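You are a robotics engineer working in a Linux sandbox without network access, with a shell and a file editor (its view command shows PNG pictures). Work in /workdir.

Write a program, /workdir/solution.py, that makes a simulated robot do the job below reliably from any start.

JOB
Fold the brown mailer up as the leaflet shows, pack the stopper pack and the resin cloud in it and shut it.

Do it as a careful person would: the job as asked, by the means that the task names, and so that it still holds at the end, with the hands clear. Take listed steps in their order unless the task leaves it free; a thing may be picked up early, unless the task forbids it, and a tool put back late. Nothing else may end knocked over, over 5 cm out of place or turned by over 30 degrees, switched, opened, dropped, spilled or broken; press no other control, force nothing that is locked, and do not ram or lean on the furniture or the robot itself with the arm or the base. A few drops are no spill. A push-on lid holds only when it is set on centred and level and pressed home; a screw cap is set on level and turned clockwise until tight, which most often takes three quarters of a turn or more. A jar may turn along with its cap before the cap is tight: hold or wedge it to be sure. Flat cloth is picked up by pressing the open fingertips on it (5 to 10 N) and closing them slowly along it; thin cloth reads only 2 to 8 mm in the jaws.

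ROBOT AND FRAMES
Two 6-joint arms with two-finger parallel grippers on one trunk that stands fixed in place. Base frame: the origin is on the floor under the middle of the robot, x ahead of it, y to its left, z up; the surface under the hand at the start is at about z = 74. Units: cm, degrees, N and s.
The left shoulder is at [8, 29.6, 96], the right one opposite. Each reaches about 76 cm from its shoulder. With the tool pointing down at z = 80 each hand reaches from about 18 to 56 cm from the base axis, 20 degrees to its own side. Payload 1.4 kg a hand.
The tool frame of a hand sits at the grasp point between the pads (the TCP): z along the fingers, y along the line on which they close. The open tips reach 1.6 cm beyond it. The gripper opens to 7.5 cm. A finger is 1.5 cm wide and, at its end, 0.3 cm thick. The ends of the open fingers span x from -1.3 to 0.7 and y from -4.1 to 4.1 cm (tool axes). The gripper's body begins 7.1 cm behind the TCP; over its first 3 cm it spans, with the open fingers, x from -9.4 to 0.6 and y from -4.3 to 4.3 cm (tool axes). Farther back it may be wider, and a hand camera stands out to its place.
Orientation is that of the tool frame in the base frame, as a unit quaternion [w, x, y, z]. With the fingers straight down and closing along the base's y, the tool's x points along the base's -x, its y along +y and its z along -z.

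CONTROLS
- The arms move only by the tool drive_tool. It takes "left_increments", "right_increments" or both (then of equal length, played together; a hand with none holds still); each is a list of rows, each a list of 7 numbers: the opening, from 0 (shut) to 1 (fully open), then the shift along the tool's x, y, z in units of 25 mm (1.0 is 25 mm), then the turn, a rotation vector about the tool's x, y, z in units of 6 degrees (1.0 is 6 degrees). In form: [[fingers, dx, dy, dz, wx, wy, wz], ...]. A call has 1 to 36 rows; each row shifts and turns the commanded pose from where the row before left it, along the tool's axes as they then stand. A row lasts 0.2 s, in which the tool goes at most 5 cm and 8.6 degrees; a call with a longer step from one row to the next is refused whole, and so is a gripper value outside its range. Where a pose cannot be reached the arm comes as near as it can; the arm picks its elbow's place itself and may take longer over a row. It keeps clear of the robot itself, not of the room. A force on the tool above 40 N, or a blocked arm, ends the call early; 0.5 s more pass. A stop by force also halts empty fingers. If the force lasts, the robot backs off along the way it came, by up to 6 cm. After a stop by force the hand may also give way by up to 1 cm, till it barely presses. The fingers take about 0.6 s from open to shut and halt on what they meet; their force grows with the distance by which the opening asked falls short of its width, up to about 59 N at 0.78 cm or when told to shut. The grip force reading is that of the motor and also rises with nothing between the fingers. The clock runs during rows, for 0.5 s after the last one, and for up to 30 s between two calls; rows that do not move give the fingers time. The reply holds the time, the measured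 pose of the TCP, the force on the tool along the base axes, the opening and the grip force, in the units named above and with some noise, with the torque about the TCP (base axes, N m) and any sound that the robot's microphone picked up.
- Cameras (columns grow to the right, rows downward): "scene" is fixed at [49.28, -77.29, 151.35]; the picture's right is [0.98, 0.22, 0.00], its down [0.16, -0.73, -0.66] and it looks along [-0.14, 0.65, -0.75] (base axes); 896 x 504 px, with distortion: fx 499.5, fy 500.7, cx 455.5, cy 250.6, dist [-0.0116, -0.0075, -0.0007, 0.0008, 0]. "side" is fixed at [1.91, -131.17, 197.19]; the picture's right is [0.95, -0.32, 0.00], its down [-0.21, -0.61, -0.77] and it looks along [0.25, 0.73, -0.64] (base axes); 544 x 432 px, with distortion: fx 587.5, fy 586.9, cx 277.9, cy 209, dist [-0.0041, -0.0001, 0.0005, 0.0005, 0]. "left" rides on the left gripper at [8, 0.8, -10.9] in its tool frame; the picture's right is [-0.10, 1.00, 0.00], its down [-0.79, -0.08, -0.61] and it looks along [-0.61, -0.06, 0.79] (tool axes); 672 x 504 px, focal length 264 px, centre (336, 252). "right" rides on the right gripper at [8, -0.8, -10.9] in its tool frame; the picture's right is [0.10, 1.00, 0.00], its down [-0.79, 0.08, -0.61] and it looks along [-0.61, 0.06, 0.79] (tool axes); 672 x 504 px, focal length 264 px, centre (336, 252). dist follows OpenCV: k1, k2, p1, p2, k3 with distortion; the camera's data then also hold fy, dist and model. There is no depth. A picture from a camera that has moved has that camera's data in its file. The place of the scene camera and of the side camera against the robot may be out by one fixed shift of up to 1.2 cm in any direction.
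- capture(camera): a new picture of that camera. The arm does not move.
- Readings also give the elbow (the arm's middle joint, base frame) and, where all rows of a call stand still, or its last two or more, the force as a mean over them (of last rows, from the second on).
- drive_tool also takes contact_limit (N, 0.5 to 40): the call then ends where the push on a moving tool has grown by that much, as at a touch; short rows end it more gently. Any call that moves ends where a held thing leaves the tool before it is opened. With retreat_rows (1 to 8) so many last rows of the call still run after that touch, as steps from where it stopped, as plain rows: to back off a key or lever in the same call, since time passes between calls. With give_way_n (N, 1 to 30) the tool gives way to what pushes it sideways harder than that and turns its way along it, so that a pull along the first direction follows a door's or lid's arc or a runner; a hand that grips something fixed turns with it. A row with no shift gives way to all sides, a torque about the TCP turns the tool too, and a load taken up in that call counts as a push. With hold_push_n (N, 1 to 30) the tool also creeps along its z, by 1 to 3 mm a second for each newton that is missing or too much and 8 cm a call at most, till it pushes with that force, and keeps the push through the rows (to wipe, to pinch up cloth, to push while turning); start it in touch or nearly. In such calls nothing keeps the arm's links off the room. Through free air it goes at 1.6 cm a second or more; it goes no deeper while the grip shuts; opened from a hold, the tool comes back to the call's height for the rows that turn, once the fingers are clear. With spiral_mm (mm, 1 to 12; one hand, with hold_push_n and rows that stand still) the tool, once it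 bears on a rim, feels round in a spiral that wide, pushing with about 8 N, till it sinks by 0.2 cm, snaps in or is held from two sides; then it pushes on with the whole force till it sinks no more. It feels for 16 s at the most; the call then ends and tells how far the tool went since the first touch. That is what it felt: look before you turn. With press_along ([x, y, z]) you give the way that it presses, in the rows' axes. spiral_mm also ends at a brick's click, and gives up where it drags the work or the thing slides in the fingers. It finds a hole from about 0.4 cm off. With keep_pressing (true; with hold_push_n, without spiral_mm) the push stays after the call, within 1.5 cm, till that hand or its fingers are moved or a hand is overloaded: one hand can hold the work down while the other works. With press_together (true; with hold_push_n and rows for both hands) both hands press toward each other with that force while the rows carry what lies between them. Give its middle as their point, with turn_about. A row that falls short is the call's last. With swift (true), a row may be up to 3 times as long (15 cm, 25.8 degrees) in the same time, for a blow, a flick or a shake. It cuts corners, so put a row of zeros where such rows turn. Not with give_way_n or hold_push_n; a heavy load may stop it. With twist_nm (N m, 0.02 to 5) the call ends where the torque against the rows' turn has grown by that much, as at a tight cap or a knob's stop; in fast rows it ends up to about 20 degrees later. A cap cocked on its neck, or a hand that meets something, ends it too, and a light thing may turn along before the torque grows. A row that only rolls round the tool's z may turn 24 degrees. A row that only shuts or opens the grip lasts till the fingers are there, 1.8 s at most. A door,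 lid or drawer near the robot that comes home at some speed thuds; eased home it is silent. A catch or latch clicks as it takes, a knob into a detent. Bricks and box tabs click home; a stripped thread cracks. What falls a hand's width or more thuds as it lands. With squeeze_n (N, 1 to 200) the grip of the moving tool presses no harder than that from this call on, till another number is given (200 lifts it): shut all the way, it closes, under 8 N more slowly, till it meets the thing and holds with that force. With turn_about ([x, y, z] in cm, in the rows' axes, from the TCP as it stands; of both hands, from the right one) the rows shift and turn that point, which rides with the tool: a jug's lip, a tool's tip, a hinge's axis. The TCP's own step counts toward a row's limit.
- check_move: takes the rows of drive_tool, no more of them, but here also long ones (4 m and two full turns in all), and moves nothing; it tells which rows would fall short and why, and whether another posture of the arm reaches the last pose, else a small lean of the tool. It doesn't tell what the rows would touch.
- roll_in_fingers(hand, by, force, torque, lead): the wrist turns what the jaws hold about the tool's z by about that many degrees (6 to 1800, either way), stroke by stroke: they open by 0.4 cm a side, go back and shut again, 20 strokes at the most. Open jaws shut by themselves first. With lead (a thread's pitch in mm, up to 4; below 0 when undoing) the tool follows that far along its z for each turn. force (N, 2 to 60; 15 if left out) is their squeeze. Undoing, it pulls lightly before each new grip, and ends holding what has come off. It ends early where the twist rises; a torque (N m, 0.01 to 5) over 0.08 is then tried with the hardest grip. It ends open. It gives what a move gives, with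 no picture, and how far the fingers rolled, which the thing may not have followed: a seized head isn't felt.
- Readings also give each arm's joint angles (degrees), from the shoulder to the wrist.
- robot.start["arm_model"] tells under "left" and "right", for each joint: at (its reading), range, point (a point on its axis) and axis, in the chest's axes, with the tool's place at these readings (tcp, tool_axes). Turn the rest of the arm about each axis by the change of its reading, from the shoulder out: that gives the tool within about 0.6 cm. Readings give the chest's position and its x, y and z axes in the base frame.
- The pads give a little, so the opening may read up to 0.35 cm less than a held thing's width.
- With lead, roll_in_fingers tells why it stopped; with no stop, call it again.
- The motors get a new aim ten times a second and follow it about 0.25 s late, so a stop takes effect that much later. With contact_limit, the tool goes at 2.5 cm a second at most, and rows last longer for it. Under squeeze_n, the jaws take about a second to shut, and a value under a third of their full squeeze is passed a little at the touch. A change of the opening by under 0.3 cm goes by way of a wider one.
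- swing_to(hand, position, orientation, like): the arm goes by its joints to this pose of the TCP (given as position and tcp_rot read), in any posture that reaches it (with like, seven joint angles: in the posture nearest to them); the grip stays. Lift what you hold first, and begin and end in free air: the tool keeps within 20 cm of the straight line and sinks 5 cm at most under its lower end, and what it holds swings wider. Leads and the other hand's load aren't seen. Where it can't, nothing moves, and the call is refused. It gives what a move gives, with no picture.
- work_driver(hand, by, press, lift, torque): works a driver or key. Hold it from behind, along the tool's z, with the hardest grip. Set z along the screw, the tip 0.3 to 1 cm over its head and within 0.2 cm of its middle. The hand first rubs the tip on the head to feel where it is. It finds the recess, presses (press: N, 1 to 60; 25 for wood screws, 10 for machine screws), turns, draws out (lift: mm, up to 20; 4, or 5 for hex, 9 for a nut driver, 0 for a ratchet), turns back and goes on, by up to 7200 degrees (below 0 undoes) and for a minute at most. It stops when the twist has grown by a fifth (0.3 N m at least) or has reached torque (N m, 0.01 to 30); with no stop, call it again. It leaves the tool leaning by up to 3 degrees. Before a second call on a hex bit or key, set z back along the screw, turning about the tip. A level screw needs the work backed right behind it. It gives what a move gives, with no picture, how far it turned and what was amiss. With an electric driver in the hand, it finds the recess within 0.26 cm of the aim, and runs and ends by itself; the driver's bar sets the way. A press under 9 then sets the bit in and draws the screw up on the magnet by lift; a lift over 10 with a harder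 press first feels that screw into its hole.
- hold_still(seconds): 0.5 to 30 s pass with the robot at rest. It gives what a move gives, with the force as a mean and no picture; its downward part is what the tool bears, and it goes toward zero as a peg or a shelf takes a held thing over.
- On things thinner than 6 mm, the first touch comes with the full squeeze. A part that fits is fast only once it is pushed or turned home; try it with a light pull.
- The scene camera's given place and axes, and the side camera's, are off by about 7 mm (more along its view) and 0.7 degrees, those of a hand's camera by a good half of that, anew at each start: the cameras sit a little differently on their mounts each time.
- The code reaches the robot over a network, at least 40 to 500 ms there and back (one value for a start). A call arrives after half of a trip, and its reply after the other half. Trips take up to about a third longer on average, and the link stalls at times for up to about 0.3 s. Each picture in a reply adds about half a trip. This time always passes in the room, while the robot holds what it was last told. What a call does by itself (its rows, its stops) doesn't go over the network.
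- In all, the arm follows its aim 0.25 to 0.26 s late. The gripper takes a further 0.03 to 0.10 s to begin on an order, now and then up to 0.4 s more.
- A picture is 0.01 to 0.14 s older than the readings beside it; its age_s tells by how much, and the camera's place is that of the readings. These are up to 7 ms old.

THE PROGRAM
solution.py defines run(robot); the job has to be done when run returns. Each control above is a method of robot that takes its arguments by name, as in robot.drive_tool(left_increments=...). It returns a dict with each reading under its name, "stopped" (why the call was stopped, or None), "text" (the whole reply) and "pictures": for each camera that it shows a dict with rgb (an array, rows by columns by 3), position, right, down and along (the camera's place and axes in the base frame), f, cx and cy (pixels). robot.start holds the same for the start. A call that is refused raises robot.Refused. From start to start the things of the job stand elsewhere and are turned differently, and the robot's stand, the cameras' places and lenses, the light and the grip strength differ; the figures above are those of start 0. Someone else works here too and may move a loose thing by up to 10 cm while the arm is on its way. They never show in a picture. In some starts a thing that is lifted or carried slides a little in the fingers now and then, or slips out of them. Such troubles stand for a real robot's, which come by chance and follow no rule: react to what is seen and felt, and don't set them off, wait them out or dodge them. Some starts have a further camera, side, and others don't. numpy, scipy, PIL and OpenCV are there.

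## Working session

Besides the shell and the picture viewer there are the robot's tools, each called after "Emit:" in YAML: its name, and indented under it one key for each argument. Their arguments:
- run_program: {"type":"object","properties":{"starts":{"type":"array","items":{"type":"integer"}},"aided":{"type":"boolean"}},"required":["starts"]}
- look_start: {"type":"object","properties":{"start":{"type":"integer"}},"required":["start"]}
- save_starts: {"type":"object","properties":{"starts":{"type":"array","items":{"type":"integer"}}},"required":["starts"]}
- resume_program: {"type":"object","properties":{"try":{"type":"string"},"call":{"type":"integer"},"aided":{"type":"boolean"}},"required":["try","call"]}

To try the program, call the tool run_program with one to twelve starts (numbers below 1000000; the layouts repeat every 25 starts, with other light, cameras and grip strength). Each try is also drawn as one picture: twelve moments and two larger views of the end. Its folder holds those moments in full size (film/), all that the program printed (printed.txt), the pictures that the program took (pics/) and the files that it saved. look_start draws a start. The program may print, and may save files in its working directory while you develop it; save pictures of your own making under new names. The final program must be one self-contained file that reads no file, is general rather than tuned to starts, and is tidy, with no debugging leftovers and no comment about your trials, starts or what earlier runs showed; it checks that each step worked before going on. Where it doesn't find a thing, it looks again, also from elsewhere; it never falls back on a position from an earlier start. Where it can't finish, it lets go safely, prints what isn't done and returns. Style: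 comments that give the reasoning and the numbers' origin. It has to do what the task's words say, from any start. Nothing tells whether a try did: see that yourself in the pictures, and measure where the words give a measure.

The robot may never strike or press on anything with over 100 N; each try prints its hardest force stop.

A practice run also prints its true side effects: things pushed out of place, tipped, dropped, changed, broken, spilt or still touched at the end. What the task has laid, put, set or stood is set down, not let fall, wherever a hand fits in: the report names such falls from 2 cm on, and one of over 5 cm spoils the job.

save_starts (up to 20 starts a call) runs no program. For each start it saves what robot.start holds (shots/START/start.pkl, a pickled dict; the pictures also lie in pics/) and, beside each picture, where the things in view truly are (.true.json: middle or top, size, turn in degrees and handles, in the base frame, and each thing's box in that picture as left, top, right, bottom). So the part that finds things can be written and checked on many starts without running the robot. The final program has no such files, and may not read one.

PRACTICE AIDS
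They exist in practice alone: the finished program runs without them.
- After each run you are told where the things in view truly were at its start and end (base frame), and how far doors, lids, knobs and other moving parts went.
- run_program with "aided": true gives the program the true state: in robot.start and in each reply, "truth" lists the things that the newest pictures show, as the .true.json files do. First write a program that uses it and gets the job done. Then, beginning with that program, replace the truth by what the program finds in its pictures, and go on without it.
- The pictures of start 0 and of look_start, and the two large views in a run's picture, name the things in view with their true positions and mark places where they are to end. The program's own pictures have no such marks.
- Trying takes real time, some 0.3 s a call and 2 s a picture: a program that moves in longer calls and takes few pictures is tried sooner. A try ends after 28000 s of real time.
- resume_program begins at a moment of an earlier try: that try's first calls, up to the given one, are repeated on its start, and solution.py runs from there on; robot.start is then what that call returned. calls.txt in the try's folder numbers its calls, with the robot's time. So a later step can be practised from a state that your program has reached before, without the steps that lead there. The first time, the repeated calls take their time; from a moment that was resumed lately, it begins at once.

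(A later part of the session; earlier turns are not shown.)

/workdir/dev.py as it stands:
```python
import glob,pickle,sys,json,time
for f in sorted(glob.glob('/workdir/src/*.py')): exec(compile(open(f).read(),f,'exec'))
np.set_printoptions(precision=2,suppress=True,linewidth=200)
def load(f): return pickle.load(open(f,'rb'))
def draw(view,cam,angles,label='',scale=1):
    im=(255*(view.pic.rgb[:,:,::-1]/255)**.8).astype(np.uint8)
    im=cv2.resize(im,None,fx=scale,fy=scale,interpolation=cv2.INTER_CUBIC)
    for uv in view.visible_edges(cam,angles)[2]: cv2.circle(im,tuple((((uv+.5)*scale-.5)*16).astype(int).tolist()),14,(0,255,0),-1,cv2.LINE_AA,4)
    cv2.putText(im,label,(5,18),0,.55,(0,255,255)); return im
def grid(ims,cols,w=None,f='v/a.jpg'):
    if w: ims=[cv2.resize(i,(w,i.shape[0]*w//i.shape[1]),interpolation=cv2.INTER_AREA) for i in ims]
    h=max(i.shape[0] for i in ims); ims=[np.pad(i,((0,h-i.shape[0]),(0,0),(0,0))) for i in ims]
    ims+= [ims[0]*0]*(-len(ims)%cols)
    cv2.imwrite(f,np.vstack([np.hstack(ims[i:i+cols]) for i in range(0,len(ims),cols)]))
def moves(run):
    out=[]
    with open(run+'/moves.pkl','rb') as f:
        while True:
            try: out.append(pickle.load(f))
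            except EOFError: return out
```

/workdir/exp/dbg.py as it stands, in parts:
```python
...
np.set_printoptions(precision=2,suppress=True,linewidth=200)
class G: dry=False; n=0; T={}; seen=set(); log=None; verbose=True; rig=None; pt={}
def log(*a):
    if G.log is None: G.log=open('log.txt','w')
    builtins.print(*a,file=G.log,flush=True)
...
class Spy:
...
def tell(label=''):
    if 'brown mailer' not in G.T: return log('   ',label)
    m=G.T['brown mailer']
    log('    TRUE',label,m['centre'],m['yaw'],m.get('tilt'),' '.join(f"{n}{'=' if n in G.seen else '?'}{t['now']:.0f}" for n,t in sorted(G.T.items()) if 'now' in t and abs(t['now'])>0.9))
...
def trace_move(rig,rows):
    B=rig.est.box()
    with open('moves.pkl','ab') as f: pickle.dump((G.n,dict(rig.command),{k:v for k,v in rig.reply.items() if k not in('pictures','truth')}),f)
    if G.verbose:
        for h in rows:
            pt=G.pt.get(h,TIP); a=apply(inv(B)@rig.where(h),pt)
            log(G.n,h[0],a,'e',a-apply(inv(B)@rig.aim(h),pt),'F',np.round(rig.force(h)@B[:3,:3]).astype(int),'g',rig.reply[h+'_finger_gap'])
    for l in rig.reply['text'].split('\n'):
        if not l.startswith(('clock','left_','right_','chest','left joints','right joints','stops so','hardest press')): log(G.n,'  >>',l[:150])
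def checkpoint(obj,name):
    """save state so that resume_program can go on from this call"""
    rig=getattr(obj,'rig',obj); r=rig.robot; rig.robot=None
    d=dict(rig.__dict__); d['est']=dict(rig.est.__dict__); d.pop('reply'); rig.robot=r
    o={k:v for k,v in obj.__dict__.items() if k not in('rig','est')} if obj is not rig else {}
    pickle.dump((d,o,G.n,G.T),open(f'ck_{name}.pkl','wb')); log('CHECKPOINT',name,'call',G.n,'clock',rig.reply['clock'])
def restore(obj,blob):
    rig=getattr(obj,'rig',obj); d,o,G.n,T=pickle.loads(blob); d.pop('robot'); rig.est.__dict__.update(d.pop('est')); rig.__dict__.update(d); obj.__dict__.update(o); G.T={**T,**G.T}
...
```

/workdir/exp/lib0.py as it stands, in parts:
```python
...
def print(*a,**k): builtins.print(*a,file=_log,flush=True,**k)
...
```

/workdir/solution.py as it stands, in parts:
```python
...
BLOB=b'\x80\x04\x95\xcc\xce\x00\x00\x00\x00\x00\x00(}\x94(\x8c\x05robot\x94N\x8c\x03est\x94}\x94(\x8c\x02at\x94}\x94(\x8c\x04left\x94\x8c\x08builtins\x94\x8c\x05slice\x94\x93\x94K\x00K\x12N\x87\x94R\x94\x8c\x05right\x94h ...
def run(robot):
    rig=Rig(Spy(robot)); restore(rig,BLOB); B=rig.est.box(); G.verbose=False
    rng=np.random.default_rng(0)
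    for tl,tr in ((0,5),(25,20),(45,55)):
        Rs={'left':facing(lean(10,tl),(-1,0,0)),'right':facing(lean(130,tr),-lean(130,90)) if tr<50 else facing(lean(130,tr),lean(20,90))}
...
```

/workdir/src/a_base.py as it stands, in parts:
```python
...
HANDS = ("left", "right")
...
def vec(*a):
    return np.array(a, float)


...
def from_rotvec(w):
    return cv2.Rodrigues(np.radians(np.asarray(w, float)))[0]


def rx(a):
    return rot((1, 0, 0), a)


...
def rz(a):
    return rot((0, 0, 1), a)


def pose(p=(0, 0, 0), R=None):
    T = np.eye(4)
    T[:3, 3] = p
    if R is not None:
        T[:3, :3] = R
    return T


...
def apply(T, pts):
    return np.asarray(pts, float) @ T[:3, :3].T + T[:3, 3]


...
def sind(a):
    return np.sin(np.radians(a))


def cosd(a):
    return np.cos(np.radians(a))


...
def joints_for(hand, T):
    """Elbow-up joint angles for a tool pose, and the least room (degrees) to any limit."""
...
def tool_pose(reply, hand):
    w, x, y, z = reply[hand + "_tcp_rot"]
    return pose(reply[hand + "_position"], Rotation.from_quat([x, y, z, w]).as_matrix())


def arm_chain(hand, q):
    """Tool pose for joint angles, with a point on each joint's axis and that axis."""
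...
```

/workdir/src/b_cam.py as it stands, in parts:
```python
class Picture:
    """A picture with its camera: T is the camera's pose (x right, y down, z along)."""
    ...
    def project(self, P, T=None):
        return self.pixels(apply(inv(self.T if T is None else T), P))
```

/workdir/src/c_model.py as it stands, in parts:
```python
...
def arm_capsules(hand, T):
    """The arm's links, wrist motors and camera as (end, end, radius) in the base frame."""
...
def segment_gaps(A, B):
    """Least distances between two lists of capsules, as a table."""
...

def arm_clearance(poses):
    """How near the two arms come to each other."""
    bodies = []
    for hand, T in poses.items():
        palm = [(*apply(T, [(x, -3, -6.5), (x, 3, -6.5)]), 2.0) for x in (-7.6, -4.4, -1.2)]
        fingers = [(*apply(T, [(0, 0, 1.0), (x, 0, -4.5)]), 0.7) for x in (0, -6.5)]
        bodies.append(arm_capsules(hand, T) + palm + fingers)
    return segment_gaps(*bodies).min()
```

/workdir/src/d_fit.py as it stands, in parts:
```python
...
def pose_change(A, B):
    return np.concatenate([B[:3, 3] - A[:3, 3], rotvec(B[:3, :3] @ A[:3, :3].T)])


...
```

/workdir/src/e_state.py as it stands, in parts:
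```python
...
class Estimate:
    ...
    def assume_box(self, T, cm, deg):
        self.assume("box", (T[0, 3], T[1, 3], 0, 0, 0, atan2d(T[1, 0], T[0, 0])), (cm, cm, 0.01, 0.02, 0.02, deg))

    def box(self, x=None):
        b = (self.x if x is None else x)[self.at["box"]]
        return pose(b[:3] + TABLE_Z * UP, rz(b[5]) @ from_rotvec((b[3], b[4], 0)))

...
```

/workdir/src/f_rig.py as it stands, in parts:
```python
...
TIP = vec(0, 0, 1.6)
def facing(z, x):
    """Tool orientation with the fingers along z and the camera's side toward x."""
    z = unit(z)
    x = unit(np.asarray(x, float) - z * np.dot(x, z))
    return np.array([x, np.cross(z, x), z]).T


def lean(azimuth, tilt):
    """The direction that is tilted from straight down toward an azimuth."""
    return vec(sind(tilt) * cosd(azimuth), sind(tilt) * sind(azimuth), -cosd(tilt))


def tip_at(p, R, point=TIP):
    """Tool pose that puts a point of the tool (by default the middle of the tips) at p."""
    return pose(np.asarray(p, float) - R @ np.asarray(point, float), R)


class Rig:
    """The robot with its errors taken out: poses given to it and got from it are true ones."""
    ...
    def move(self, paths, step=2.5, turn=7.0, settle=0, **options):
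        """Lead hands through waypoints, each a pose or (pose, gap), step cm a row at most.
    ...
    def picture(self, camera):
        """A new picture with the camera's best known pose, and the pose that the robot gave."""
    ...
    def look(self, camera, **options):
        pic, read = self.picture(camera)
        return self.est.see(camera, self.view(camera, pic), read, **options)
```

```bash
cd /workdir && cat $(./last)/log.txt | cut -c1-160; cat > t.py <<'E'
from dev import *
D=[];Tq=[]
for n,cmd,r in moves('runs/016_start4'):
    for h in HANDS:
        T=tool_pose(r,h); q=joints_for(h,T)[0]; dq=q-joints_for(h,cmd[h])[0]
        _,P,A=arm_chain(h,q)
        tau=np.cross(A,(T[:3,3]-P)/100)@r[h+'_force']+A@r[h+'_wrist_torque']
        if h=='left' and 45<n<62: print(n,apply(T,TIP)-apply(cmd[h],TIP),r[h+'_force'],r[h+'_wrist_torque'],dq,tau)
        D.append(np.radians(dq));Tq.append(tau)
D=np.array(D);Tq=np.array(Tq)
k=(D*Tq).sum(0)/(D*D).sum(0); print(k,(Tq-k*D).std(0),Tq.std(0))
E
python3 t.py
```

```text
46 [-0.15  0.1   0.1 ] [-0.1, -0.5, 2.9] [0.03, 0.03, 0.02] [-0.27 -0.39  0.18  0.38  0.64 -0.38] [-0.15 -0.93 -0.62 -0.14 -0.09 -0.03]
47 [-0.15  0.16  0.35] [-2.5, 1.6, 14.9] [0.1, 0.0, -0.01] [-0.25 -0.91  0.18  0.89  0.75 -0.34] [ 0.05 -4.2  -1.71  0.03 -0.02 -0.02]
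48 [-0.15  0.15  0.35] [-3.3, 2.3, 16.4] [0.12, 0.0, 0.03] [-0.26 -0.9   0.17  0.89  0.75 -0.36] [ 0.17 -4.47 -1.56  0.21  0.03 -0.07]
49 [-0.43  0.79  0.34] [-5.3, 6.0, 19.0] [0.0, -0.07, -0.06] [ 0.23 -1.19  0.37  2.11  1.06  0.19] [ 0.86 -4.73 -0.66  0.89  0.32 -0.01]
50 [-0.09  0.22  0.36] [-1.2, 0.8, 14.2] [0.12, 0.05, 0.05] [-0.1  -0.88  0.1   0.93  0.76 -0.61] [ 0.09 -4.23 -2.19 -0.25 -0.01 -0.04]
51 [ 0.19 -0.44  0.5 ] [-1.4, -1.6, 11.1] [0.07, 0.09, 0.11] [ 0.04 -0.69 -0.25  0.12 -0.95 -0.62] [-0.61 -3.38 -1.93 -0.34 -0.45 -0.18]
52 [-0.15  0.1   0.33] [-5.8, 4.2, 17.4] [-0.06, -0.08, -0.08] [ 0.28 -0.74  0.04  0.99 -0.46  0.07] [ 0.22 -4.32 -0.56  0.75 -0.1  -0.06]
53 [-0.76  0.08  0.35] [-7.1, 2.1, 16.8] [0.02, -0.1, 0.04] [ 0.05 -1.01  0.25  1.93 -0.8  -0.84] [-0.5  -4.07 -0.3   0.94 -0.41 -0.24]
54 [-0.16  0.09  0.35] [-1.4, 2.9, 17.6] [0.02, 0.07, -0.02] [ 0.37 -0.64 -0.27  1.46 -0.68  0.06] [ 0.62 -5.14 -2.4  -0.15  0.07  0.01]
55 [0.52 0.28 0.44] [-0.2, 3.5, 17.9] [0.03, 0.06, -0.06] [ 0.39 -0.7  -0.28  0.47  0.68  0.6 ] [ 0.96 -5.38 -2.83 -0.45  0.33  0.14]
56 [-0.09  0.23  0.35] [-6.6, 4.2, 18.1] [0.04, -0.12, 0.01] [ 0.18 -0.79  0.01  1.06  0.2  -0.25] [ 0.18 -4.4  -0.38  0.9  -0.01 -0.13]
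57 [-0.04  0.21  0.14] [-3.0, 1.7, 7.9] [0.02, -0.09, 0.06] [ 0.25 -0.3  -0.09  0.7   0.07 -0.2 ] [ 0.08 -1.95 -0.19  0.37  0.   -0.1 ]
58 [-0.13  0.19  0.57] [-9.0, 4.3, 26.5] [0.08, -0.09, -0.03] [ 0.21 -1.15 -0.19  1.78 -0.02 -0.24] [-0.23 -6.63 -1.07  1.08 -0.28 -0.19]
59 [-0.13  0.19  0.57] [-7.7, 4.3, 26.2] [0.08, -0.12, -0.01] [ 0.21 -1.15 -0.19  1.78 -0.02 -0.24] [ 0.   -6.8  -1.55  0.79 -0.16 -0.14]
60 [-0.08  0.13  0.08] [-1.8, 0.6, 4.3] [0.02, -0.08, 0.02] [ 0.24 -0.22  0.05  0.39 -0.19 -0.19] [-0.1  -1.08 -0.13  0.18 -0.05 -0.04]
61 [-0.04  0.1  -0.2 ] [-0.4, -0.1, -3.4] [-0.02, -0.01, 0.04] [ 0.17  0.26  0.2  -0.35 -0.11 -0.01] [-0.06  1.15  0.88  0.22 -0.01 -0.06]
[ 37.72 298.81 208.86  16.87  11.18  10.39] [0.39 1.29 1.13 0.64 0.18 0.08] [0.42 1.89 1.28 0.73 0.21 0.11]cat: /workdir/runs/016_start4/log.txt: No such file or directory
```

```bash
cd /workdir && cat > exp/e1.py <<'E'
def run(robot):
    rig=Rig(Spy(robot)); restore(rig,BLOB); B=rig.est.box(); h='right'
    R0=facing(lean(180,30),(1,0,0)); s=np.sign(R0[1,1])   # s: finger that is toward +v
    def P(a,gap,dz=0,v=-4.6):
        G.pt[h]=(.5,s*gap/2,1.6); return B@tip_at((3,v,.3+dz),rx(-a)@R0,G.pt[h])
    rig.move({h:[(P(-2,7.5,5),7.5),P(-2,7.5,1)]})
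    rig.move({h:P(-2,7.5,-.7)},.3); tell()
    rig.move({h:(P(-2,7.5,-.7),5)},2,squeeze_n=6,settle=3); tell(); rig.picture(h)
    for a in (3,10,20,30,40,50,60):
        rig.move({h:P(a,6.8,-.7,-4.9)},1,3); tell()
    rig.picture(h)
    rig.move({h:(P(60,7.5,-.7,-4.9),7.5)},1,3); tell()
    rig.move({h:P(60,7.5,4,-4.9)},1,3); tell()
    rig.move({h:P(20,7.5,10,-4.9)},settle=25); tell(); rig.picture(h)
    checkpoint(rig,'f')
E
./mk exp/e1.py runs/012_start4/ck_cal.pkl; ./dry
```

```text
!! unreachable 33 right -1.2 [ 29.  71. -38.  89.  39. -77.]
!! unreachable 34 right -28.9 [ 29.  92. -76. 117.  40. -79.]
!! unreachable 35 right -37.0 [ 28.  96. -76. 125.  41. -82.]
!! unreachable 36 right -37.3 [ 28.  95. -76. 125.  41. -82.]
!! unreachable 37 right -42.1 [ 28.  91. -76. 130.  41. -82.]
!! unreachable 38 right -37.9 [ 28.  87. -76. 126.  41. -80.]
dry ok 25 s 38 calls
```

```bash
cd /workdir && sed -i "s/h='right'/h='left'/; s/facing(lean(180,30),(1,0,0))/facing(lean(0,30),(-1,0,0))/; s/tip_at((3,v/tip_at((-3,v/" exp/e1.py && ./mk exp/e1.py runs/012_start4/ck_cal.pkl; ./dry
```

```text
dry ok 24 s 38 calls
```

Emit:
resume_program:
  try: "012_start4"
  call: 25
  aided: true

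```text
start 4: the program ran to its end; ended at 76 s after 16 calls; force stops 0; side effects: none; picture: runs/017_start4/film.png
truly, at the start (base frame, cm): brown mailer middle [40.7, -0.4, 74.1], turned -73.0 degrees; stopper pack middle [37.9, -25.5, 75.0], turned -40.0 degrees; brown mailer inside top [41.1, -0.3, 74.3], turned -73.0 degrees; resin cloud middle [49.7, 21.4, 74.9], turned 58.0 degrees; brown mailer left front ear middle [29.7, 7.4, 74.1], turned to -0.0 degrees (shut 90.0, open 0.0); brown mailer left wall top middle [36.1, 14.3, 74.1], turned to -0.0 degrees (shut 90.0, open 0.0); brown mailer left inner wall middle [35.1, 17.6, 74.1], turned to -0.0 degrees (shut 90.0, open 0.0); brown mailer left outer wall middle [37.1, 11.0, 74.1], turned to -0.0 degrees (shut 90.0, open 0.0); brown mailer left back ear middle [45.3, 12.3, 74.1], turned to 0.0 degrees (shut 90.0, open 0.0); brown mailer front wall middle [32.8, -2.9, 74.1], turned to 0.0 degrees (shut 90.0, open 0.0); brown mailer right front ear middle [36.1, -13.1, 74.1], turned to -0.0 degrees (shut 90.0, open 0.0); brown mailer back wall middle [48.7, 2.0, 74.1], turned to -0.0 degrees (shut 90.0, open 0.0); brown mailer left lid wing middle [53.4, 14.0, 74.1], turned to 0.0 degrees (shut 90.0, open 0.0); brown mailer right outer wall middle [44.3, -11.9, 74.1], turned to -0.0 degrees (shut 90.0, open 0.0); brown mailer right wall top middle [45.3, -15.2, 74.1], turned to -0.0 degrees (shut 90.0, open 0.0); brown mailer lid middle [56.4, 4.5, 74.1], turned to -0.0 degrees (shut 90.0, open 0.0)
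truly, at the end (base frame, cm): brown mailer middle [40.6, -0.7, 74.2], turned -72.0 degrees; stopper pack middle [37.9, -25.5, 75.0], turned -40.0 degrees; brown mailer inside top [41.0, -0.5, 74.3], turned -72.0 degrees; resin cloud middle [49.7, 21.4, 74.9], turned 58.0 degrees; brown mailer front wall middle [32.7, -3.2, 74.2], turned to 0.2 degrees (shut 90.0, open 0.0); brown mailer left front ear middle [29.5, 7.1, 74.2], turned to 0.0 degrees (shut 90.0, open 0.0); brown mailer left outer wall middle [36.9, 10.8, 74.2], turned to 0.1 degrees (shut 90.0, open 0.0); brown mailer left wall top middle [35.8, 14.1, 74.2], turned to 0.0 degrees (shut 90.0, open 0.0); brown mailer right front ear middle [36.1, -13.4, 74.2], turned to 0.0 degrees (shut 90.0, open 0.0); brown mailer back wall middle [48.5, 1.9, 74.2], turned to -0.0 degrees (shut 90.0, open 0.0); brown mailer left inner wall middle [34.8, 17.3, 74.2], turned to -0.0 degrees (shut 90.0, open 0.0); brown mailer right outer wall middle [44.3, -12.1, 74.2], turned to 0.0 degrees (shut 90.0, open 0.0); brown mailer left back ear middle [45.1, 12.1, 74.2], turned to 0.0 degrees (shut 90.0, open 0.0); brown mailer right wall top middle [45.3, -15.4, 74.2], turned to -0.0 degrees (shut 90.0, open 0.0); brown mailer right back ear middle [51.7, -8.4, 74.2], turned to 0.0 degrees (shut 90.0, open 0.0); brown mailer right inner wall middle [46.4, -18.6, 74.2], turned to -0.0 degrees (shut 90.0, open 0.0)
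truly, parts that move: brown mailer left front ear turns from 90 (shut) to 0 (open) degrees: -0 at the start, -0 to -0 on the way, 0 at the end; brown mailer left wall top turns from 90 (shut) to 0 (open) degrees: -0 at the start, -0 to -0 on the way, 0 at the end; brown mailer left inner wall turns from 90 (shut) to 0 (open) degrees: -0 at the start, -0 to -0 on the way, -0 at the end; brown mailer left outer wall turns from 90 (shut) to 0 (open) degrees: -0 at the start, -0 to 0.1 on the way, 0.1 at the end; brown mailer left back ear turns from 90 (shut) to 0 (open) degrees: 0 at the start, 0 to 0 on the way, 0 at the end; brown mailer front wall turns from 90 (shut) to 0 (open) degrees: 0 at the start, 0 to 5 on the way, 0.2 at the end; brown mailer right front ear turns from 90 (shut) to 0 (open) degrees: -0 at the start, -0 to -0 on the way, 0 at the end; brown mailer back wall turns from 90 (shut) to 0 (open) degrees: -0 at the start, -0 to -0 on the way, -0 at the end
```

```bash
cd /workdir && cat $(./last)/log.txt | cut -c1-160
```

```text
26 l [-3.06 -4.54  1.41] e [-0.06  0.06  0.11] F [0 0 3] g 7.49
27 l [-3.09 -4.61  0.03] e [-0.09 -0.01  0.43] F [-6 -2 18] g 7.49
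    TRUE  [40.7, -0.4, 74.1] -73.0 0 
28 l [-3.   -4.45  0.05] e [-0.    0.15  0.45] F [-5 -2 16] g 6.76
    TRUE  [40.6, -0.6, 74.1] -73.0 0 
30 l [-3.   -4.7   0.07] e [-0.    0.2   0.47] F [-5 -5 12] g 6.71
    TRUE  [40.7, -0.6, 74.1] -72.0 0 front=5
31 l [-2.77 -4.66  0.04] e [0.23 0.24 0.44] F [-1  0  8] g 5.49
    TRUE  [40.6, -0.7, 74.2] -72.0 0 
32 l [-2.7  -4.69 -0.09] e [0.3  0.21 0.31] F [-1  1  6] g 4.94
    TRUE  [40.4, -0.8, 74.2] -72.0 0 
33 l [-2.77 -4.66 -0.15] e [0.23 0.24 0.25] F [-2 -3  3] g 4.94
    TRUE  [40.4, -0.8, 74.2] -72.0 0 
34 l [-3.08 -4.87 -0.17] e [-0.08  0.03  0.23] F [-2 -4  3] g 4.94
    TRUE  [40.4, -0.8, 74.2] -72.0 0 
35 l [-3.18 -5.   -0.19] e [-0.18 -0.1   0.21] F [-3 -6  3] g 4.94
    TRUE  [40.4, -0.8, 74.2] -72.0 0 
36 l [-3.14 -4.94 -0.21] e [-0.14 -0.04  0.19] F [-4 -6  2] g 4.94
    TRUE  [40.5, -0.7, 74.2] -72.0 0 
38 l [-3.01 -5.52  0.54] e [-0.01 -0.62  0.94] F [3 5 1] g 7.44
    TRUE  [40.5, -0.7, 74.2] -72.0 0 
39 l [-2.95 -4.93  4.21] e [ 0.05 -0.03 -0.09] F [ 4  8 -3] g 7.46
    TRUE  [40.6, -0.7, 74.2] -72.0 0 
40 l [-2.96 -4.99 10.31] e [ 0.04 -0.09  0.01] F [3 2 0] g 7.46
    TRUE  [40.6, -0.7, 74.2] -72.0 0 
CHECKPOINT f call 41 clock 75.8
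```

```bash
cd /workdir && ls runs/017_start4/film | head -20; python3 - <<'E'
import cv2,numpy as np
a=cv2.imread('runs/017_start4/p029_left.jpg')[170:370,180:500]
cv2.imwrite('v/a.jpg',cv2.resize(a,None,fx=2.5,fy=2.5,interpolation=cv2.INTER_CUBIC))
E
python3 - <<'E'
from dev import *
for n,cmd,r in moves('runs/017_start4')[:7]:
    h='left';print(n,r[h+'_grip_force'],r[h+'_finger_gap'],r[h+'_wrist_torque'],pose_change(cmd[h],tool_pose(r,h))[3:]@rz(-73),r['clock'])
E
```

```text
00_38s.png
01_45s.png
02_45s.png
03_54s.png
04_54s.png
05_59s.png
06_59s.png
07_65s.png
08_65s.png
09_76s.png
10_76s.png
11_76s.png
26 0.2 7.49 [0.11, 0.07, 0.06] [0.24 0.32 0.57] 45.3
27 0.1 7.49 [0.04, 0.03, -0.04] [-0.06  0.2   0.33] 47.3
28 6.1 6.76 [0.16, -0.05, 0.02] [-0.09 -0.03 -0.01] 53.6
30 4.1 6.71 [0.12, -0.56, 0.2] [ 0.35 -0.09  0.29] 55.1
31 0.0 5.49 [0.1, -0.19, 0.02] [ 0.28 -0.47  0.05] 57.1
32 0.1 4.94 [0.17, -0.11, 0.04] [ 0.37 -0.62  0.24] 59.3
33 0.0 4.94 [-0.01, -0.11, 0.04] [ 0.34 -0.77  0.17] 60.8
```

View /workdir/v/a.jpg

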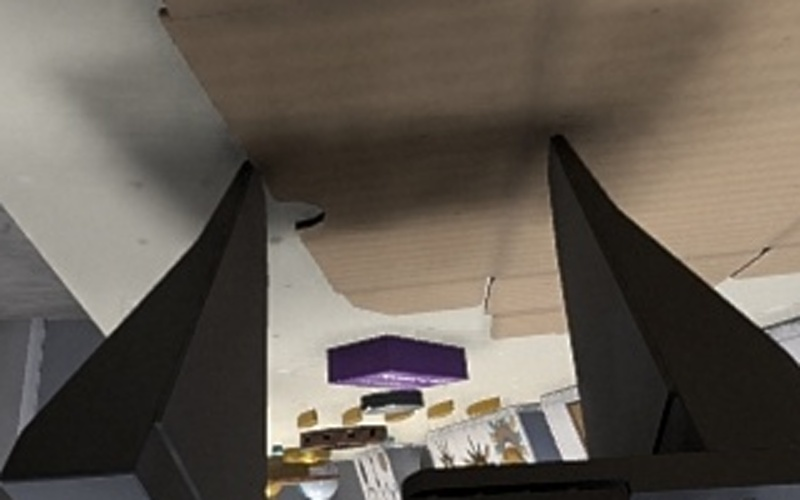

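```bash
cd /workdir && cat > exp/e1.py <<'E'
def run(robot):
    rig=Rig(Spy(robot)); restore(rig,BLOB); B=rig.est.box()
    C=(.5,0,1.6); G.pt={'left':C,'right':C}
    Rl=facing(lean(30,25),-lean(30,90)); Rr=facing(lean(150,25),-lean(150,90))
    def both(B,z): return {'left':(B@tip_at((-13,2,z),Rl,C),0),'right':(B@tip_at((13,2,z),Rr,C),0)}
    rig.move(both(B,4)); rig.move(both(B,1)); rig.move(both(B,-.2),.4)
    B2=pose((33,2,74),rz(-90)); rig.move(both(B2,-.2),.6,2); rig.move(both(B2,4)); rig.picture('scene'); tell()
    rig.est.assume_box(B2,1,2); rig.look('left'); rig.look('right'); B=rig.est.box()
    Rr=facing(lean(170,35),-lean(170,90)); Rl=facing(lean(50,45),(-1,0,0))
    def L(a,r=5): return B@tip_at((-4,-5.15-r*cosd(a)-.5*sind(a),.15+r*sind(a)-.5*cosd(a)),Rl)
    G.pt['left']=TIP
    rig.move({'right':B@tip_at((5,0,2),Rr,C),'left':[L(30,9),L(-20,9)]})
    rig.move({'right':B@tip_at((5,0,-.5),Rr,C)},.4)
    checkpoint(rig,'edge')
    rig.move({'left':[B@tip_at((-4,-9.9,-2.6),Rl)]},.5); tell()
    for a in (15,30,60,90,110,125):
        rig.move({'left':[L(b) for b in range(max(a-60,0),a+1,15)]+[L(a)]},.6); rig.picture('side'); tell('at')
        rig.move({'left':[L(a-20),L(a-45)]},1); rig.picture('side'); tell('back')
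    rig.move({'left':L(50,10)},settle=30); rig.picture('side'); tell()
    checkpoint(rig,'f')
E
./mk exp/e1.py runs/012_start4/ck_cal.pkl; ./dry
```

```text
dry ok 53 s 46 calls
```

Emit:
resume_program:
  try: "012_start4"
  call: 25
  aided: true

```text
start 4: the program ran to its end; ended at 84 s after 37 calls; force stops 0; side effects: mailer is still touched; picture: runs/018_start4/film.png
truly, at the start (base frame, cm): brown mailer middle [40.7, -0.4, 74.1], turned -73.0 degrees; stopper pack middle [37.9, -25.5, 75.0], turned -40.0 degrees; brown mailer inside top [41.1, -0.3, 74.3], turned -73.0 degrees; resin cloud middle [49.7, 21.4, 74.9], turned 58.0 degrees; brown mailer left front ear middle [29.7, 7.4, 74.1], turned to -0.0 degrees (shut 90.0, open 0.0); brown mailer left wall top middle [36.1, 14.3, 74.1], turned to -0.0 degrees (shut 90.0, open 0.0); brown mailer left inner wall middle [35.1, 17.6, 74.1], turned to -0.0 degrees (shut 90.0, open 0.0); brown mailer left outer wall middle [37.1, 11.0, 74.1], turned to -0.0 degrees (shut 90.0, open 0.0); brown mailer left back ear middle [45.3, 12.3, 74.1], turned to 0.0 degrees (shut 90.0, open 0.0); brown mailer front wall middle [32.8, -2.9, 74.1], turned to 0.0 degrees (shut 90.0, open 0.0); brown mailer right front ear middle [36.1, -13.1, 74.1], turned to -0.0 degrees (shut 90.0, open 0.0); brown mailer back wall middle [48.7, 2.0, 74.1], turned to -0.0 degrees (shut 90.0, open 0.0); brown mailer left lid wing middle [53.4, 14.0, 74.1], turned to 0.0 degrees (shut 90.0, open 0.0); brown mailer right outer wall middle [44.3, -11.9, 74.1], turned to -0.0 degrees (shut 90.0, open 0.0); brown mailer right wall top middle [45.3, -15.2, 74.1], turned to -0.0 degrees (shut 90.0, open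 0.0); brown mailer lid middle [56.4, 4.5, 74.1], turned to -0.0 degrees (shut 90.0, open 0.0)
truly, at the end (base frame, cm): brown mailer middle [35.9, 1.2, 74.1], turned -83.0 degrees; stopper pack middle [37.7, -25.7, 75.0], turned -37.0 degrees; brown mailer inside top [36.3, 1.2, 74.3], turned -83.0 degrees; resin cloud middle [49.7, 21.4, 74.9], turned 58.0 degrees; brown mailer right outer wall middle [37.4, -10.7, 74.2], turned to 0.0 degrees (shut 90.0, open 0.0); brown mailer right front ear middle [29.2, -10.5, 74.2], turned to 0.0 degrees (shut 90.0, open 0.0); brown mailer right wall top middle [37.9, -14.2, 74.2], turned to 0.2 degrees (shut 90.0, open 0.0); brown mailer front wall middle [27.7, 0.1, 74.2], turned to 0.0 degrees (shut 90.0, open 0.0); brown mailer right back ear middle [45.4, -8.4, 74.2], turned to 0.0 degrees (shut 90.0, open 0.0); brown mailer left front ear middle [26.4, 10.8, 74.2], turned to 0.0 degrees (shut 90.0, open 0.0); brown mailer back wall middle [44.1, 2.3, 74.1], turned to 0.0 degrees (shut 90.0, open 0.0); brown mailer right inner wall middle [38.3, -17.5, 74.2], turned to 0.1 degrees (shut 90.0, open 0.0); brown mailer left outer wall middle [34.3, 13.1, 74.2], turned to 0.1 degrees (shut 90.0, open 0.0); brown mailer right lid wing middle [53.5, -6.6, 74.2], turned to 0.0 degrees (shut 90.0, open 0.0); brown mailer left wall top middle [33.8, 16.5, 74.2], turned to 0.2 degrees (shut 90.0, open 0.0); brown mailer lid middle [52.2, 3.3, 74.2], turned to -0.0 degrees (shut 90.0, open 0.0)
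truly, parts that move: brown mailer left front ear turns from 90 (shut) to 0 (open) degrees: -0 at the start, -0 to -0 on the way, 0 at the end; brown mailer left wall top turns from 90 (shut) to 0 (open) degrees: -0 at the start, -0 to 0.3 on the way, 0.2 at the end; brown mailer left inner wall turns from 90 (shut) to 0 (open) degrees: -0 at the start, -0 to -0 on the way, -0 at the end; brown mailer left outer wall turns from 90 (shut) to 0 (open) degrees: -0 at the start, -0 to 0.2 on the way, 0.1 at the end; brown mailer left back ear turns from 90 (shut) to 0 (open) degrees: 0 at the start, 0 to 0 on the way, 0 at the end; brown mailer front wall turns from 90 (shut) to 0 (open) degrees: 0 at the start, 0 to 0 on the way, 0 at the end; brown mailer right front ear turns from 90 (shut) to 0 (open) degrees: -0 at the start, -0 to -0 on the way, 0 at the end; brown mailer back wall turns from 90 (shut) to 0 (open) degrees: -0 at the start, -0 to -0 on the way, 0 at the end
```

```bash
cd /workdir && cat $(./last)/log.txt | cut -c1-160
```

```text
26 l [-13.14   2.     4.01] e [-0.14  0.    0.01] F [-3 -3  1] g 0.0
26 r [13.26  2.1   4.27] e [0.26 0.1  0.27] F [ 0 -6  0] g 0.0
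27 l [-13.02   2.03   1.2 ] e [-0.02  0.03  0.2 ] F [0 0 2] g 0.0
27 r [13.11  2.11  1.39] e [0.11 0.11 0.39] F [-1 -1  3] g 0.0
28 l [-13.16   1.99   0.05] e [-0.16 -0.01  0.25] F [-3 -4  9] g 0.0
28 r [12.99  2.    0.  ] e [-0.01  0.    0.2 ] F [1 2 4] g 0.0
29 l [-15.94  -0.09   0.07] e [0.68 0.68 0.27] F [1 1 0] g 0.0
29 r [ 8.21 -6.86  0.16] e [-0.02  1.56  0.36] F [1 6 1] g 0.0
30 l [-16.67  -0.58   4.03] e [-0.05  0.2   0.03] F [ 1 -1 -3] g 0.0
30 r [ 8.51 -8.49  3.71] e [ 0.27 -0.07 -0.29] F [ 0  0 -3] g 0.0
    TRUE  [35.8, 1.1, 74.2] -83.0 0 
32 fit left 272 309 [-1.69  0.55 -0.02 -0.06 -0.25 -7.56] 
33 fit right 285 302 [ 0.02  0.12  0.12 -0.08  0.01 -0.1 ] 
34 r [ 5.94 -0.28  2.29] e [ 0.94 -0.28  0.29] F [ 0 -3  3] g 0.0
34 l [ -5.96 -10.18   4.27] e [-1.96  3.26  7.67] F [ 1 -1  1] g 0.0
34   >> left hand out of reach, approached as far as the arm can: row 7 (row 7: the arm would meet the robot's body; short by 1.5 cm and 4.0 degrees)
35 r [ 5.81 -0.44  0.15] e [ 0.81 -0.44  0.65] F [ 3 -2 10] g 0.0
CHECKPOINT edge call 35 clock 59.5
36 l [ -5.92 -10.21   4.02] e [-1.92 -0.31  6.62] F [ 0 -1  3] g 0.0
36   >> left hand out of reach, approached as far as the arm can: row 2 (row 2: the arm would meet the robot's body; short by 0.5 cm and 1.0 degrees)
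    TRUE  [35.8, 1.1, 74.1] -83.0 0 
37 l [ -5.92 -10.21   4.01] e [-1.92 -0.1   3.05] F [0 0 3] g 0.0
37   >> left hand out of reach, approached as far as the arm can: row 1 (row 1: the arm would meet the robot's body; short by 0.4 cm and 1.0 degrees)
    TRUE at [35.8, 1.1, 74.1] -83.0 0 
39 l [ -5.92 -10.21   4.01] e [-1.92 -0.98  6.79] F [-1  0  2] g 0.0
39   >> left hand out of reach, approached as far as the arm can: row 1 (row 1: the arm would meet the robot's body; short by 1.0 cm and 2.0 degrees)
    TRUE back [35.8, 1.1, 74.1] -83.0 0 
41 l [ -5.93 -10.21   4.01] e [-1.93 -0.48  1.79] F [-2  0  2] g 0.0
41   >> left hand out of reach, approached as far as the arm can: row 1 (row 1: the arm would meet the robot's body; short by 0.6 cm and 1.0 degrees)
    TRUE at [35.8, 1.1, 74.1] -83.0 0 
43 l [ -5.93 -10.21   4.01] e [-1.93 -0.36  5.64] F [-1  0  2] g 0.0
43   >> left hand out of reach, approached as far as the arm can: row 1 (row 1: the arm would meet the robot's body; short by 0.8 cm and 2.0 degrees)
    TRUE back [35.8, 1.1, 74.1] -83.0 0 
45 l [ -5.93 -10.21   4.  ] e [-1.93 -2.12 -0.23] F [0 0 2] g 0.0
45   >> left hand out of reach, approached as far as the arm can: row 1 (row 1: the arm would meet the robot's body; short by 0.5 cm and 1.0 degrees)
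    TRUE at [35.9, 1.2, 74.1] -83.0 0 
47 l [ -5.93 -10.21   4.  ] e [-1.93 -0.1   3.04] F [-1  0  1] g 0.0
47   >> left hand out of reach, approached as far as the arm can: row 1 (row 1: the arm would meet the robot's body; short by 0.8 cm and 3.0 degrees)
    TRUE back [35.9, 1.2, 74.1] -83.0 0 
49 l [ -5.93 -10.21   4.  ] e [-1.93 -4.56 -1.15] F [-1  0  1] g 0.0
49   >> left hand out of reach, approached as far as the arm can: row 1 (row 1: the arm would meet the robot's body; short by 0.6 cm and 2.0 degrees)
    TRUE at [35.9, 1.2, 74.1] -83.0 0 
51 l [-4.03 -8.42  3.92] e [-0.03  0.62  0.59] F [0 1 3] g 0.0
51   >> left hand out of reach, approached as far as the arm can: row 7 (row 7: the arm would meet the robot's body; short by 0.7 cm and 0.0 degrees)
    TRUE back [35.9, 1.2, 74.1] -83.0 0 
53 l [-4.04 -8.43  3.91] e [-0.04 -4.52 -1.11] F [0 0 3] g 0.0
53   >> left hand out of reach, approached as far as the arm can: row 1 (row 1: the arm would meet the robot's body; short by 0.4 cm and 0.0 degrees)
    TRUE at [35.9, 1.2, 74.1] -83.0 0 
55 l [-3.93 -7.77  4.31] e [ 0.07 -0.06 -0.16] F [1 1 2] g 0.0
    TRUE back [35.9, 1.2, 74.1] -83.0 0 
57 l [-4.27 -2.61  4.44] e [-0.28  0.08 -0.09] F [-2 -2  1] g 0.0
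    TRUE at [35.9, 1.2, 74.1] -83.0 0 
59 l [-3.97 -6.33  4.83] e [ 0.03  0.18 -0.15] F [ 2  2 -3] g 0.0
    TRUE back [35.9, 1.2, 74.1] -83.0 0 
61 l [ -4.01 -10.3    6.7 ] e [-0.01  1.66 -0.79] F [ 1  1 -3] g 0.0
61   >> left hand out of reach, approached as far as the arm can: row 3 (row 3: the arm would meet the robot's body; short by 1.7 cm and 0.0 degrees)
    TRUE  [35.9, 1.2, 74.1] -83.0 0 
CHECKPOINT f call 62 clock 83.8
```

```bash
cd /workdir && cat > t.py <<'E'
from dev import *
for n,cmd,r in moves('runs/018_start4'):
    if n in (36,53,61):
        h='left';T=tool_pose(r,h); print(n)
        for a,b,rr in arm_capsules(h,T)[2:]: print('  ',a,b,rr)
st=load('shots/0/start.pkl'); p=Picture(st['pictures']['scene']); q=Picture(st['pictures']['side'])
for pic,nm in ((p,'a'),(q,'b')):
    im=(255*(pic.rgb[:,:,::-1]/255)**.5).astype(np.uint8).copy()
    for z in (89.3,86.3):
        uv=pic.project(np.array([(-10,-37,z),(11,-37,z),(11,37,z),(-10,37,z)])); cv2.polylines(im,[uv.astype(np.int32)],True,(0,255,0))
    cv2.imwrite(f'v/{nm}.png',im[:432,:544])
E
python3 t.py; ./mont v/a.jpg 2 544 v/a.png v/b.png
```

```text
36
   [ 10.65  19.28 124.76] [ 13.93  11.7  100.3 ] 3.8
   [ 13.93  11.7  100.3 ] [17.55  3.36 97.43] 3.8
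   [16.55  5.66 95.78] [17.88  2.6  97.98] 3.6
   [19.46  5.32 88.12] [15.37  8.08 94.41] 3.3
   [18.08  8.96 89.18] [18.26 17.7  85.47] 0.8
   [17.58 17.92 84.93] [18.96 18.21 85.69] 1.8
53
   [ 11.65  16.27 123.55] [13.87 10.9  98.39] 3.8
   [13.87 10.9  98.39] [17.4   2.32 96.27] 3.8
   [16.5   4.5  94.42] [17.7   1.59 96.88] 3.6
   [20.09  3.88 87.07] [15.39  6.82 92.83] 3.3
   [18.88  7.59 88.07] [20.3  16.37 84.74] 0.8
   [19.72 16.66 84.12] [21.   16.82 85.08] 1.8
61
   [  9.29  19.98 125.24] [ 12.4   10.52 101.42] 3.8
   [ 12.4   10.52 101.42] [15.28  1.77 99.01] 3.8
   [14.52  4.06 97.23] [15.53  1.   99.6 ] 3.6
   [18.25  3.58 89.95] [13.55  6.5  95.72] 3.3
   [17.02  7.28 90.95] [18.36 16.07 87.6 ] 0.8
   [17.78 16.36 86.99] [19.06 16.53 87.94] 1.8
```

View /workdir/v/a.jpg

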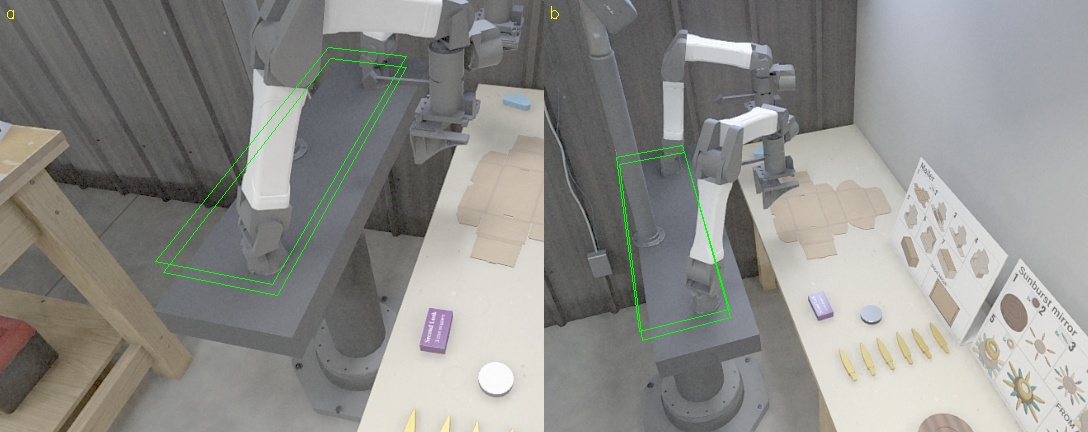

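```bash
cd /workdir && python3 - <<'E'
s=open('src/c_model.py').read()
i=s.index('def arm_clearance')
s=s[:i]+'''def hand_capsules(T):
    palm = [(*apply(T, [(x, -3, -6.5), (x, 3, -6.5)]), 2.0) for x in (-7.6, -4.4, -1.2)]
    return palm + [(*apply(T, [(0, 0, 1.0), (x, 0, -4.5)]), 0.7) for x in (0, -6.5)]


def self_clearance(poses):
    """How near the arms come to each other and to the plate that carries them."""
    bodies = [arm_capsules(hand, T) + hand_capsules(T) for hand, T in poses.items()]
    plate = min(np.hypot(max(p[0] - 16.0, 0), max(p[2] - 89.3, 82.0 - p[2], 0)) - r
                for body in bodies for a, b, r in body[2:] for p in (a, (a + b) / 2, b))
    return min(plate, segment_gaps(*bodies).min()) if len(bodies) == 2 else plate
'''
open('src/c_model.py','w').write(s)
s=open('exp/dbg.py').read().replace('arm_clearance','self_clearance')
s=s.replace("log(G.n,'  >>',l[:150])\n","log(G.n,'  >>',l[:250])\n    if G.strict and (rig.reply['stopped'] or 'out of reach' in rig.reply['text']): raise SystemExit\n").replace("dry=False;","dry=False; strict=True;")
open('exp/dbg.py','w').write(s)
s=open('src/a_base.py').read()
s=s.rstrip()+'''


JOINT_STIFFNESS = vec(250, 280, 250, 35, 14, 11)  # N m per radian, from force readings against lag


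def pushing(hand, T, force, point):
    """The pose to command so that the soft arm, held at T, exerts a force with a point of its tool."""
    _, points, axes = arm_chain(hand, joints_for(hand, T)[0])
    p = apply(T, point)
    J = np.cross(axes, p - points)
    bend = J @ force / 100 / JOINT_STIFFNESS
    R = from_rotvec(np.degrees(bend @ axes)) @ T[:3, :3]
    return pose(p + bend @ J - R @ point, R)
'''
open('src/a_base.py','w').write(s)
s=open('src/f_rig.py').read()
s=s.replace('''                for h in rows:
                    if h + " hand" in self.reply["text"]:
''','''                last = re.search(r"row (\\d+)", self.reply["text"])
                for h in rows:
                    if last:
                        self.command[h], self.gap[h] = rows[h][first + int(last[1]) - 1]
                    if h + " hand" in self.reply["text"]:
''')
open('src/f_rig.py','w').write(s)
s=open('src/a_base.py').read(); open('src/a_base.py','w').write('import re\n\n'+s)
E
cat > exp/e1.py <<'E'
def run(robot):
    rig=Rig(Spy(robot)); restore(rig,BLOB); B=rig.est.box()
    C=(.5,0,1.6); G.pt={'left':C,'right':C}
    Rl=facing(lean(30,25),-lean(30,90)); Rr=facing(lean(150,25),-lean(150,90))
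    def both(B,z,F=(0,0,0)): return {h:(pushing(h,B@tip_at((u,2,z),R,C),F,C),0) for h,u,R in (('left',-13,Rl),('right',13,Rr))}
    rig.move(both(B,4)); rig.move(both(B,1)); rig.move(both(B,.1,(0,0,-12)),.4)
    B2=pose((34.5,3,74),rz(-90)); rig.move(both(B2,.1,(-5,0,-12)),.6,2); rig.move(both(B2,4)); rig.picture('scene'); tell()
    rig.est.assume_box(B2,1,2); rig.look('left'); rig.look('right'); B=rig.est.box()
    Rr=facing(lean(170,35),-lean(170,90)); Rl=facing(lean(35,30),(-1,0,0))
    def L(a,r=5): return B@tip_at((-4,-5.15-r*cosd(a)-.5*sind(a),.15+r*sind(a)-.5*cosd(a)),rx(np.clip(a-30,0,60)/3)@Rl)
    G.pt['left']=TIP
    rig.move({'right':B@tip_at((5,0,2),Rr,C),'left':[L(30,9),L(-15,7.5)]})
    rig.move({'right':pushing('right',B@tip_at((5,0,.1),Rr,C),(0,0,-15),C)},.4)
    checkpoint(rig,'edge')
    rig.move({'left':[B@tip_at((-4,-11,-2.6),Rl),B@tip_at((-4,-10.5,-1),Rl)]},.3); tell()
    for a in (15,30,60,90,110,125):
        rig.move({'left':[L(b) for b in range(max(a-60,0),a+1,15)]+[L(a)]},.6); rig.picture('side'); tell('at')
        rig.move({'left':[L(max(a-20,0)),L(max(a-45,0))]},1); rig.picture('side'); tell('back')
    rig.move({'left':L(50,10)},settle=30); rig.picture('side'); tell()
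    checkpoint(rig,'f')
E
./mk exp/e1.py runs/012_start4/ck_cal.pkl; ./dry
```

```text
!! close 31 -2.4
!! close 32 -2.4
!! close 33 -2.2
!! close 34 0.1
!! close 35 0.4
!! close 36 0.4
!! close 37 0.4
!! close 38 0.4
!! close 39 0.6
!! close 40 0.7
!! close 41 0.9
!! close 42 0.9
!! close 43 1.1
!! close 44 1.1
!! close 45 1.0
!! close 46 -1.8
dry ok 50 s 46 calls
```

```bash
cd /workdir && sed -i 's/pose((34.5,3,74)/pose((41,-2,74)/; s/Rl=facing(lean(35,30),(-1,0,0))/Rl=facing(lean(50,40),(-1,0,0))/; s/rx(np.clip(a-30,0,60)\/3)/rx(np.clip(a-30,0,60)\/4)/' exp/e1.py && ./mk exp/e1.py runs/012_start4/ck_cal.pkl; ./dry; sed -i 's/restore(rig,BLOB);/quick_calib(rig); checkpoint(rig,"cal");/' exp/e1.py; ls shots/18/pics; ./mk exp/e1.py
```

```text
!! close 31 -0.5
!! close 32 -0.3
!! close 33 -0.0
dry ok 50 s 46 calls
000_left.json
000_left.png
000_left.true.json
000_right.json
000_right.png
000_right.true.json
000_scene.json
000_scene.png
000_scene.true.json
000_side.json
000_side.png
000_side.true.json
```

```bash
cd /workdir && sed -i 's/lean(50,40)/lean(40,35)/' exp/e1.py; ./mk exp/e1.py
```

```text
(no output)
```

Emit:
run_program:
  starts: [18]
  aided: true

```text
start 18: the program ran to its end; ended at 75 s after 43 calls; force stops 1, the hardest at 43 N; side effects: mailer is still touched; mailer front is still touched; picture: runs/019_start18/film.png
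truly, at the start (base frame, cm): brown mailer middle [43.5, -8.5, 74.2], turned -105.0 degrees; stopper pack middle [50.9, -34.8, 75.0], turned 27.0 degrees; brown mailer inside top [43.9, -8.6, 74.3], turned -105.0 degrees; resin cloud middle [54.5, 33.7, 74.9], turned 156.0 degrees; brown mailer right front ear middle [32.8, -16.7, 74.2], turned to -0.0 degrees (shut 90.0, open 0.0); brown mailer front wall middle [35.5, -6.3, 74.2], turned to -0.0 degrees (shut 90.0, open 0.0); brown mailer right outer wall middle [40.3, -20.1, 74.2], turned to 0.0 degrees (shut 90.0, open 0.0); brown mailer left front ear middle [38.5, 4.0, 74.2], turned to -0.0 degrees (shut 90.0, open 0.0); brown mailer right wall top middle [39.4, -23.5, 74.2], turned to -0.0 degrees (shut 90.0, open 0.0); brown mailer right inner wall middle [38.5, -26.7, 74.2], turned to -0.0 degrees (shut 90.0, open 0.0); brown mailer right back ear middle [48.5, -21.1, 74.2], turned to -0.0 degrees (shut 90.0, open 0.0); brown mailer left outer wall middle [46.6, 3.0, 74.2], turned to 0.0 degrees (shut 90.0, open 0.0); brown mailer left wall top middle [47.6, 6.4, 74.2], turned to -0.0 degrees (shut 90.0, open 0.0); brown mailer left inner wall middle [48.5, 9.7, 74.2], turned to -0.0 degrees (shut 90.0, open 0.0); brown mailer back wall middle [51.5, -10.7, 74.2], turned to -0.0 degrees (shut 90.0, open 0.0); brown mailer right lid wing middle [56.7, -22.5, 74.2], turned to -0.0 degrees (shut 90.0, open 0.0)
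truly, at the end (base frame, cm): brown mailer middle [42.1, -4.7, 74.1], turned -97.0 degrees; stopper pack middle [50.9, -34.8, 75.0], turned 27.0 degrees; brown mailer inside top [42.5, -4.7, 74.3], turned -97.0 degrees; resin cloud middle [54.5, 33.7, 74.9], turned 156.0 degrees; brown mailer front wall middle [33.9, -3.7, 74.1], turned to -0.0 degrees (shut 90.0, open 0.0); brown mailer right outer wall middle [40.7, -16.6, 74.2], turned to 0.1 degrees (shut 90.0, open 0.0); brown mailer left front ear middle [35.4, 7.0, 74.2], turned to 0.2 degrees (shut 90.0, open 0.0); brown mailer right front ear middle [32.7, -14.4, 74.2], turned to 0.3 degrees (shut 90.0, open 0.0); brown mailer right wall top middle [40.2, -20.1, 74.2], turned to 1.1 degrees (shut 90.0, open 0.0); brown mailer right back ear middle [48.9, -16.4, 74.2], turned to 0.1 degrees (shut 90.0, open 0.0); brown mailer back wall middle [50.4, -5.7, 74.2], turned to 0.0 degrees (shut 90.0, open 0.0); brown mailer right inner wall middle [39.8, -23.4, 74.2], turned to -0.0 degrees (shut 90.0, open 0.0); brown mailer left outer wall middle [43.6, 7.2, 74.2], turned to 0.1 degrees (shut 90.0, open 0.0); brown mailer left wall top middle [44.0, 10.7, 74.2], turned to 0.5 degrees (shut 90.0, open 0.0); brown mailer right lid wing middle [57.2, -16.6, 74.2], turned to 0.0 degrees (shut 90.0, open 0.0); brown mailer lid middle [58.5, -6.7, 74.2], turned to -0.0 degrees (shut 90.0, open 0.0)
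truly, parts that move: brown mailer right front ear turns from 90 (shut) to 0 (open) degrees: -0 at the start, -0 to 0.3 on the way, 0.3 at the end; brown mailer front wall turns from 90 (shut) to 0 (open) degrees: -0 at the start, -0 to 8.9 on the way, -0 at the end; brown mailer right outer wall turns from 90 (shut) to 0 (open) degrees: 0 at the start, -0.1 to 0.1 on the way, 0.1 at the end; brown mailer left front ear turns from 90 (shut) to 0 (open) degrees: -0 at the start, -0 to 0.2 on the way, 0.2 at the end; brown mailer right wall top turns from 90 (shut) to 0 (open) degrees: -0 at the start, -0 to 1.3 on the way, 1.1 at the end; brown mailer right inner wall turns from 90 (shut) to 0 (open) degrees: -0 at the start, -0 to -0 on the way, -0 at the end; brown mailer right back ear turns from 90 (shut) to 0 (open) degrees: -0 at the start, -0 to 0.1 on the way, 0.1 at the end; brown mailer left outer wall turns from 90 (shut) to 0 (open) degrees: 0 at the start, -0.1 to 0.1 on the way, 0.1 at the end
```

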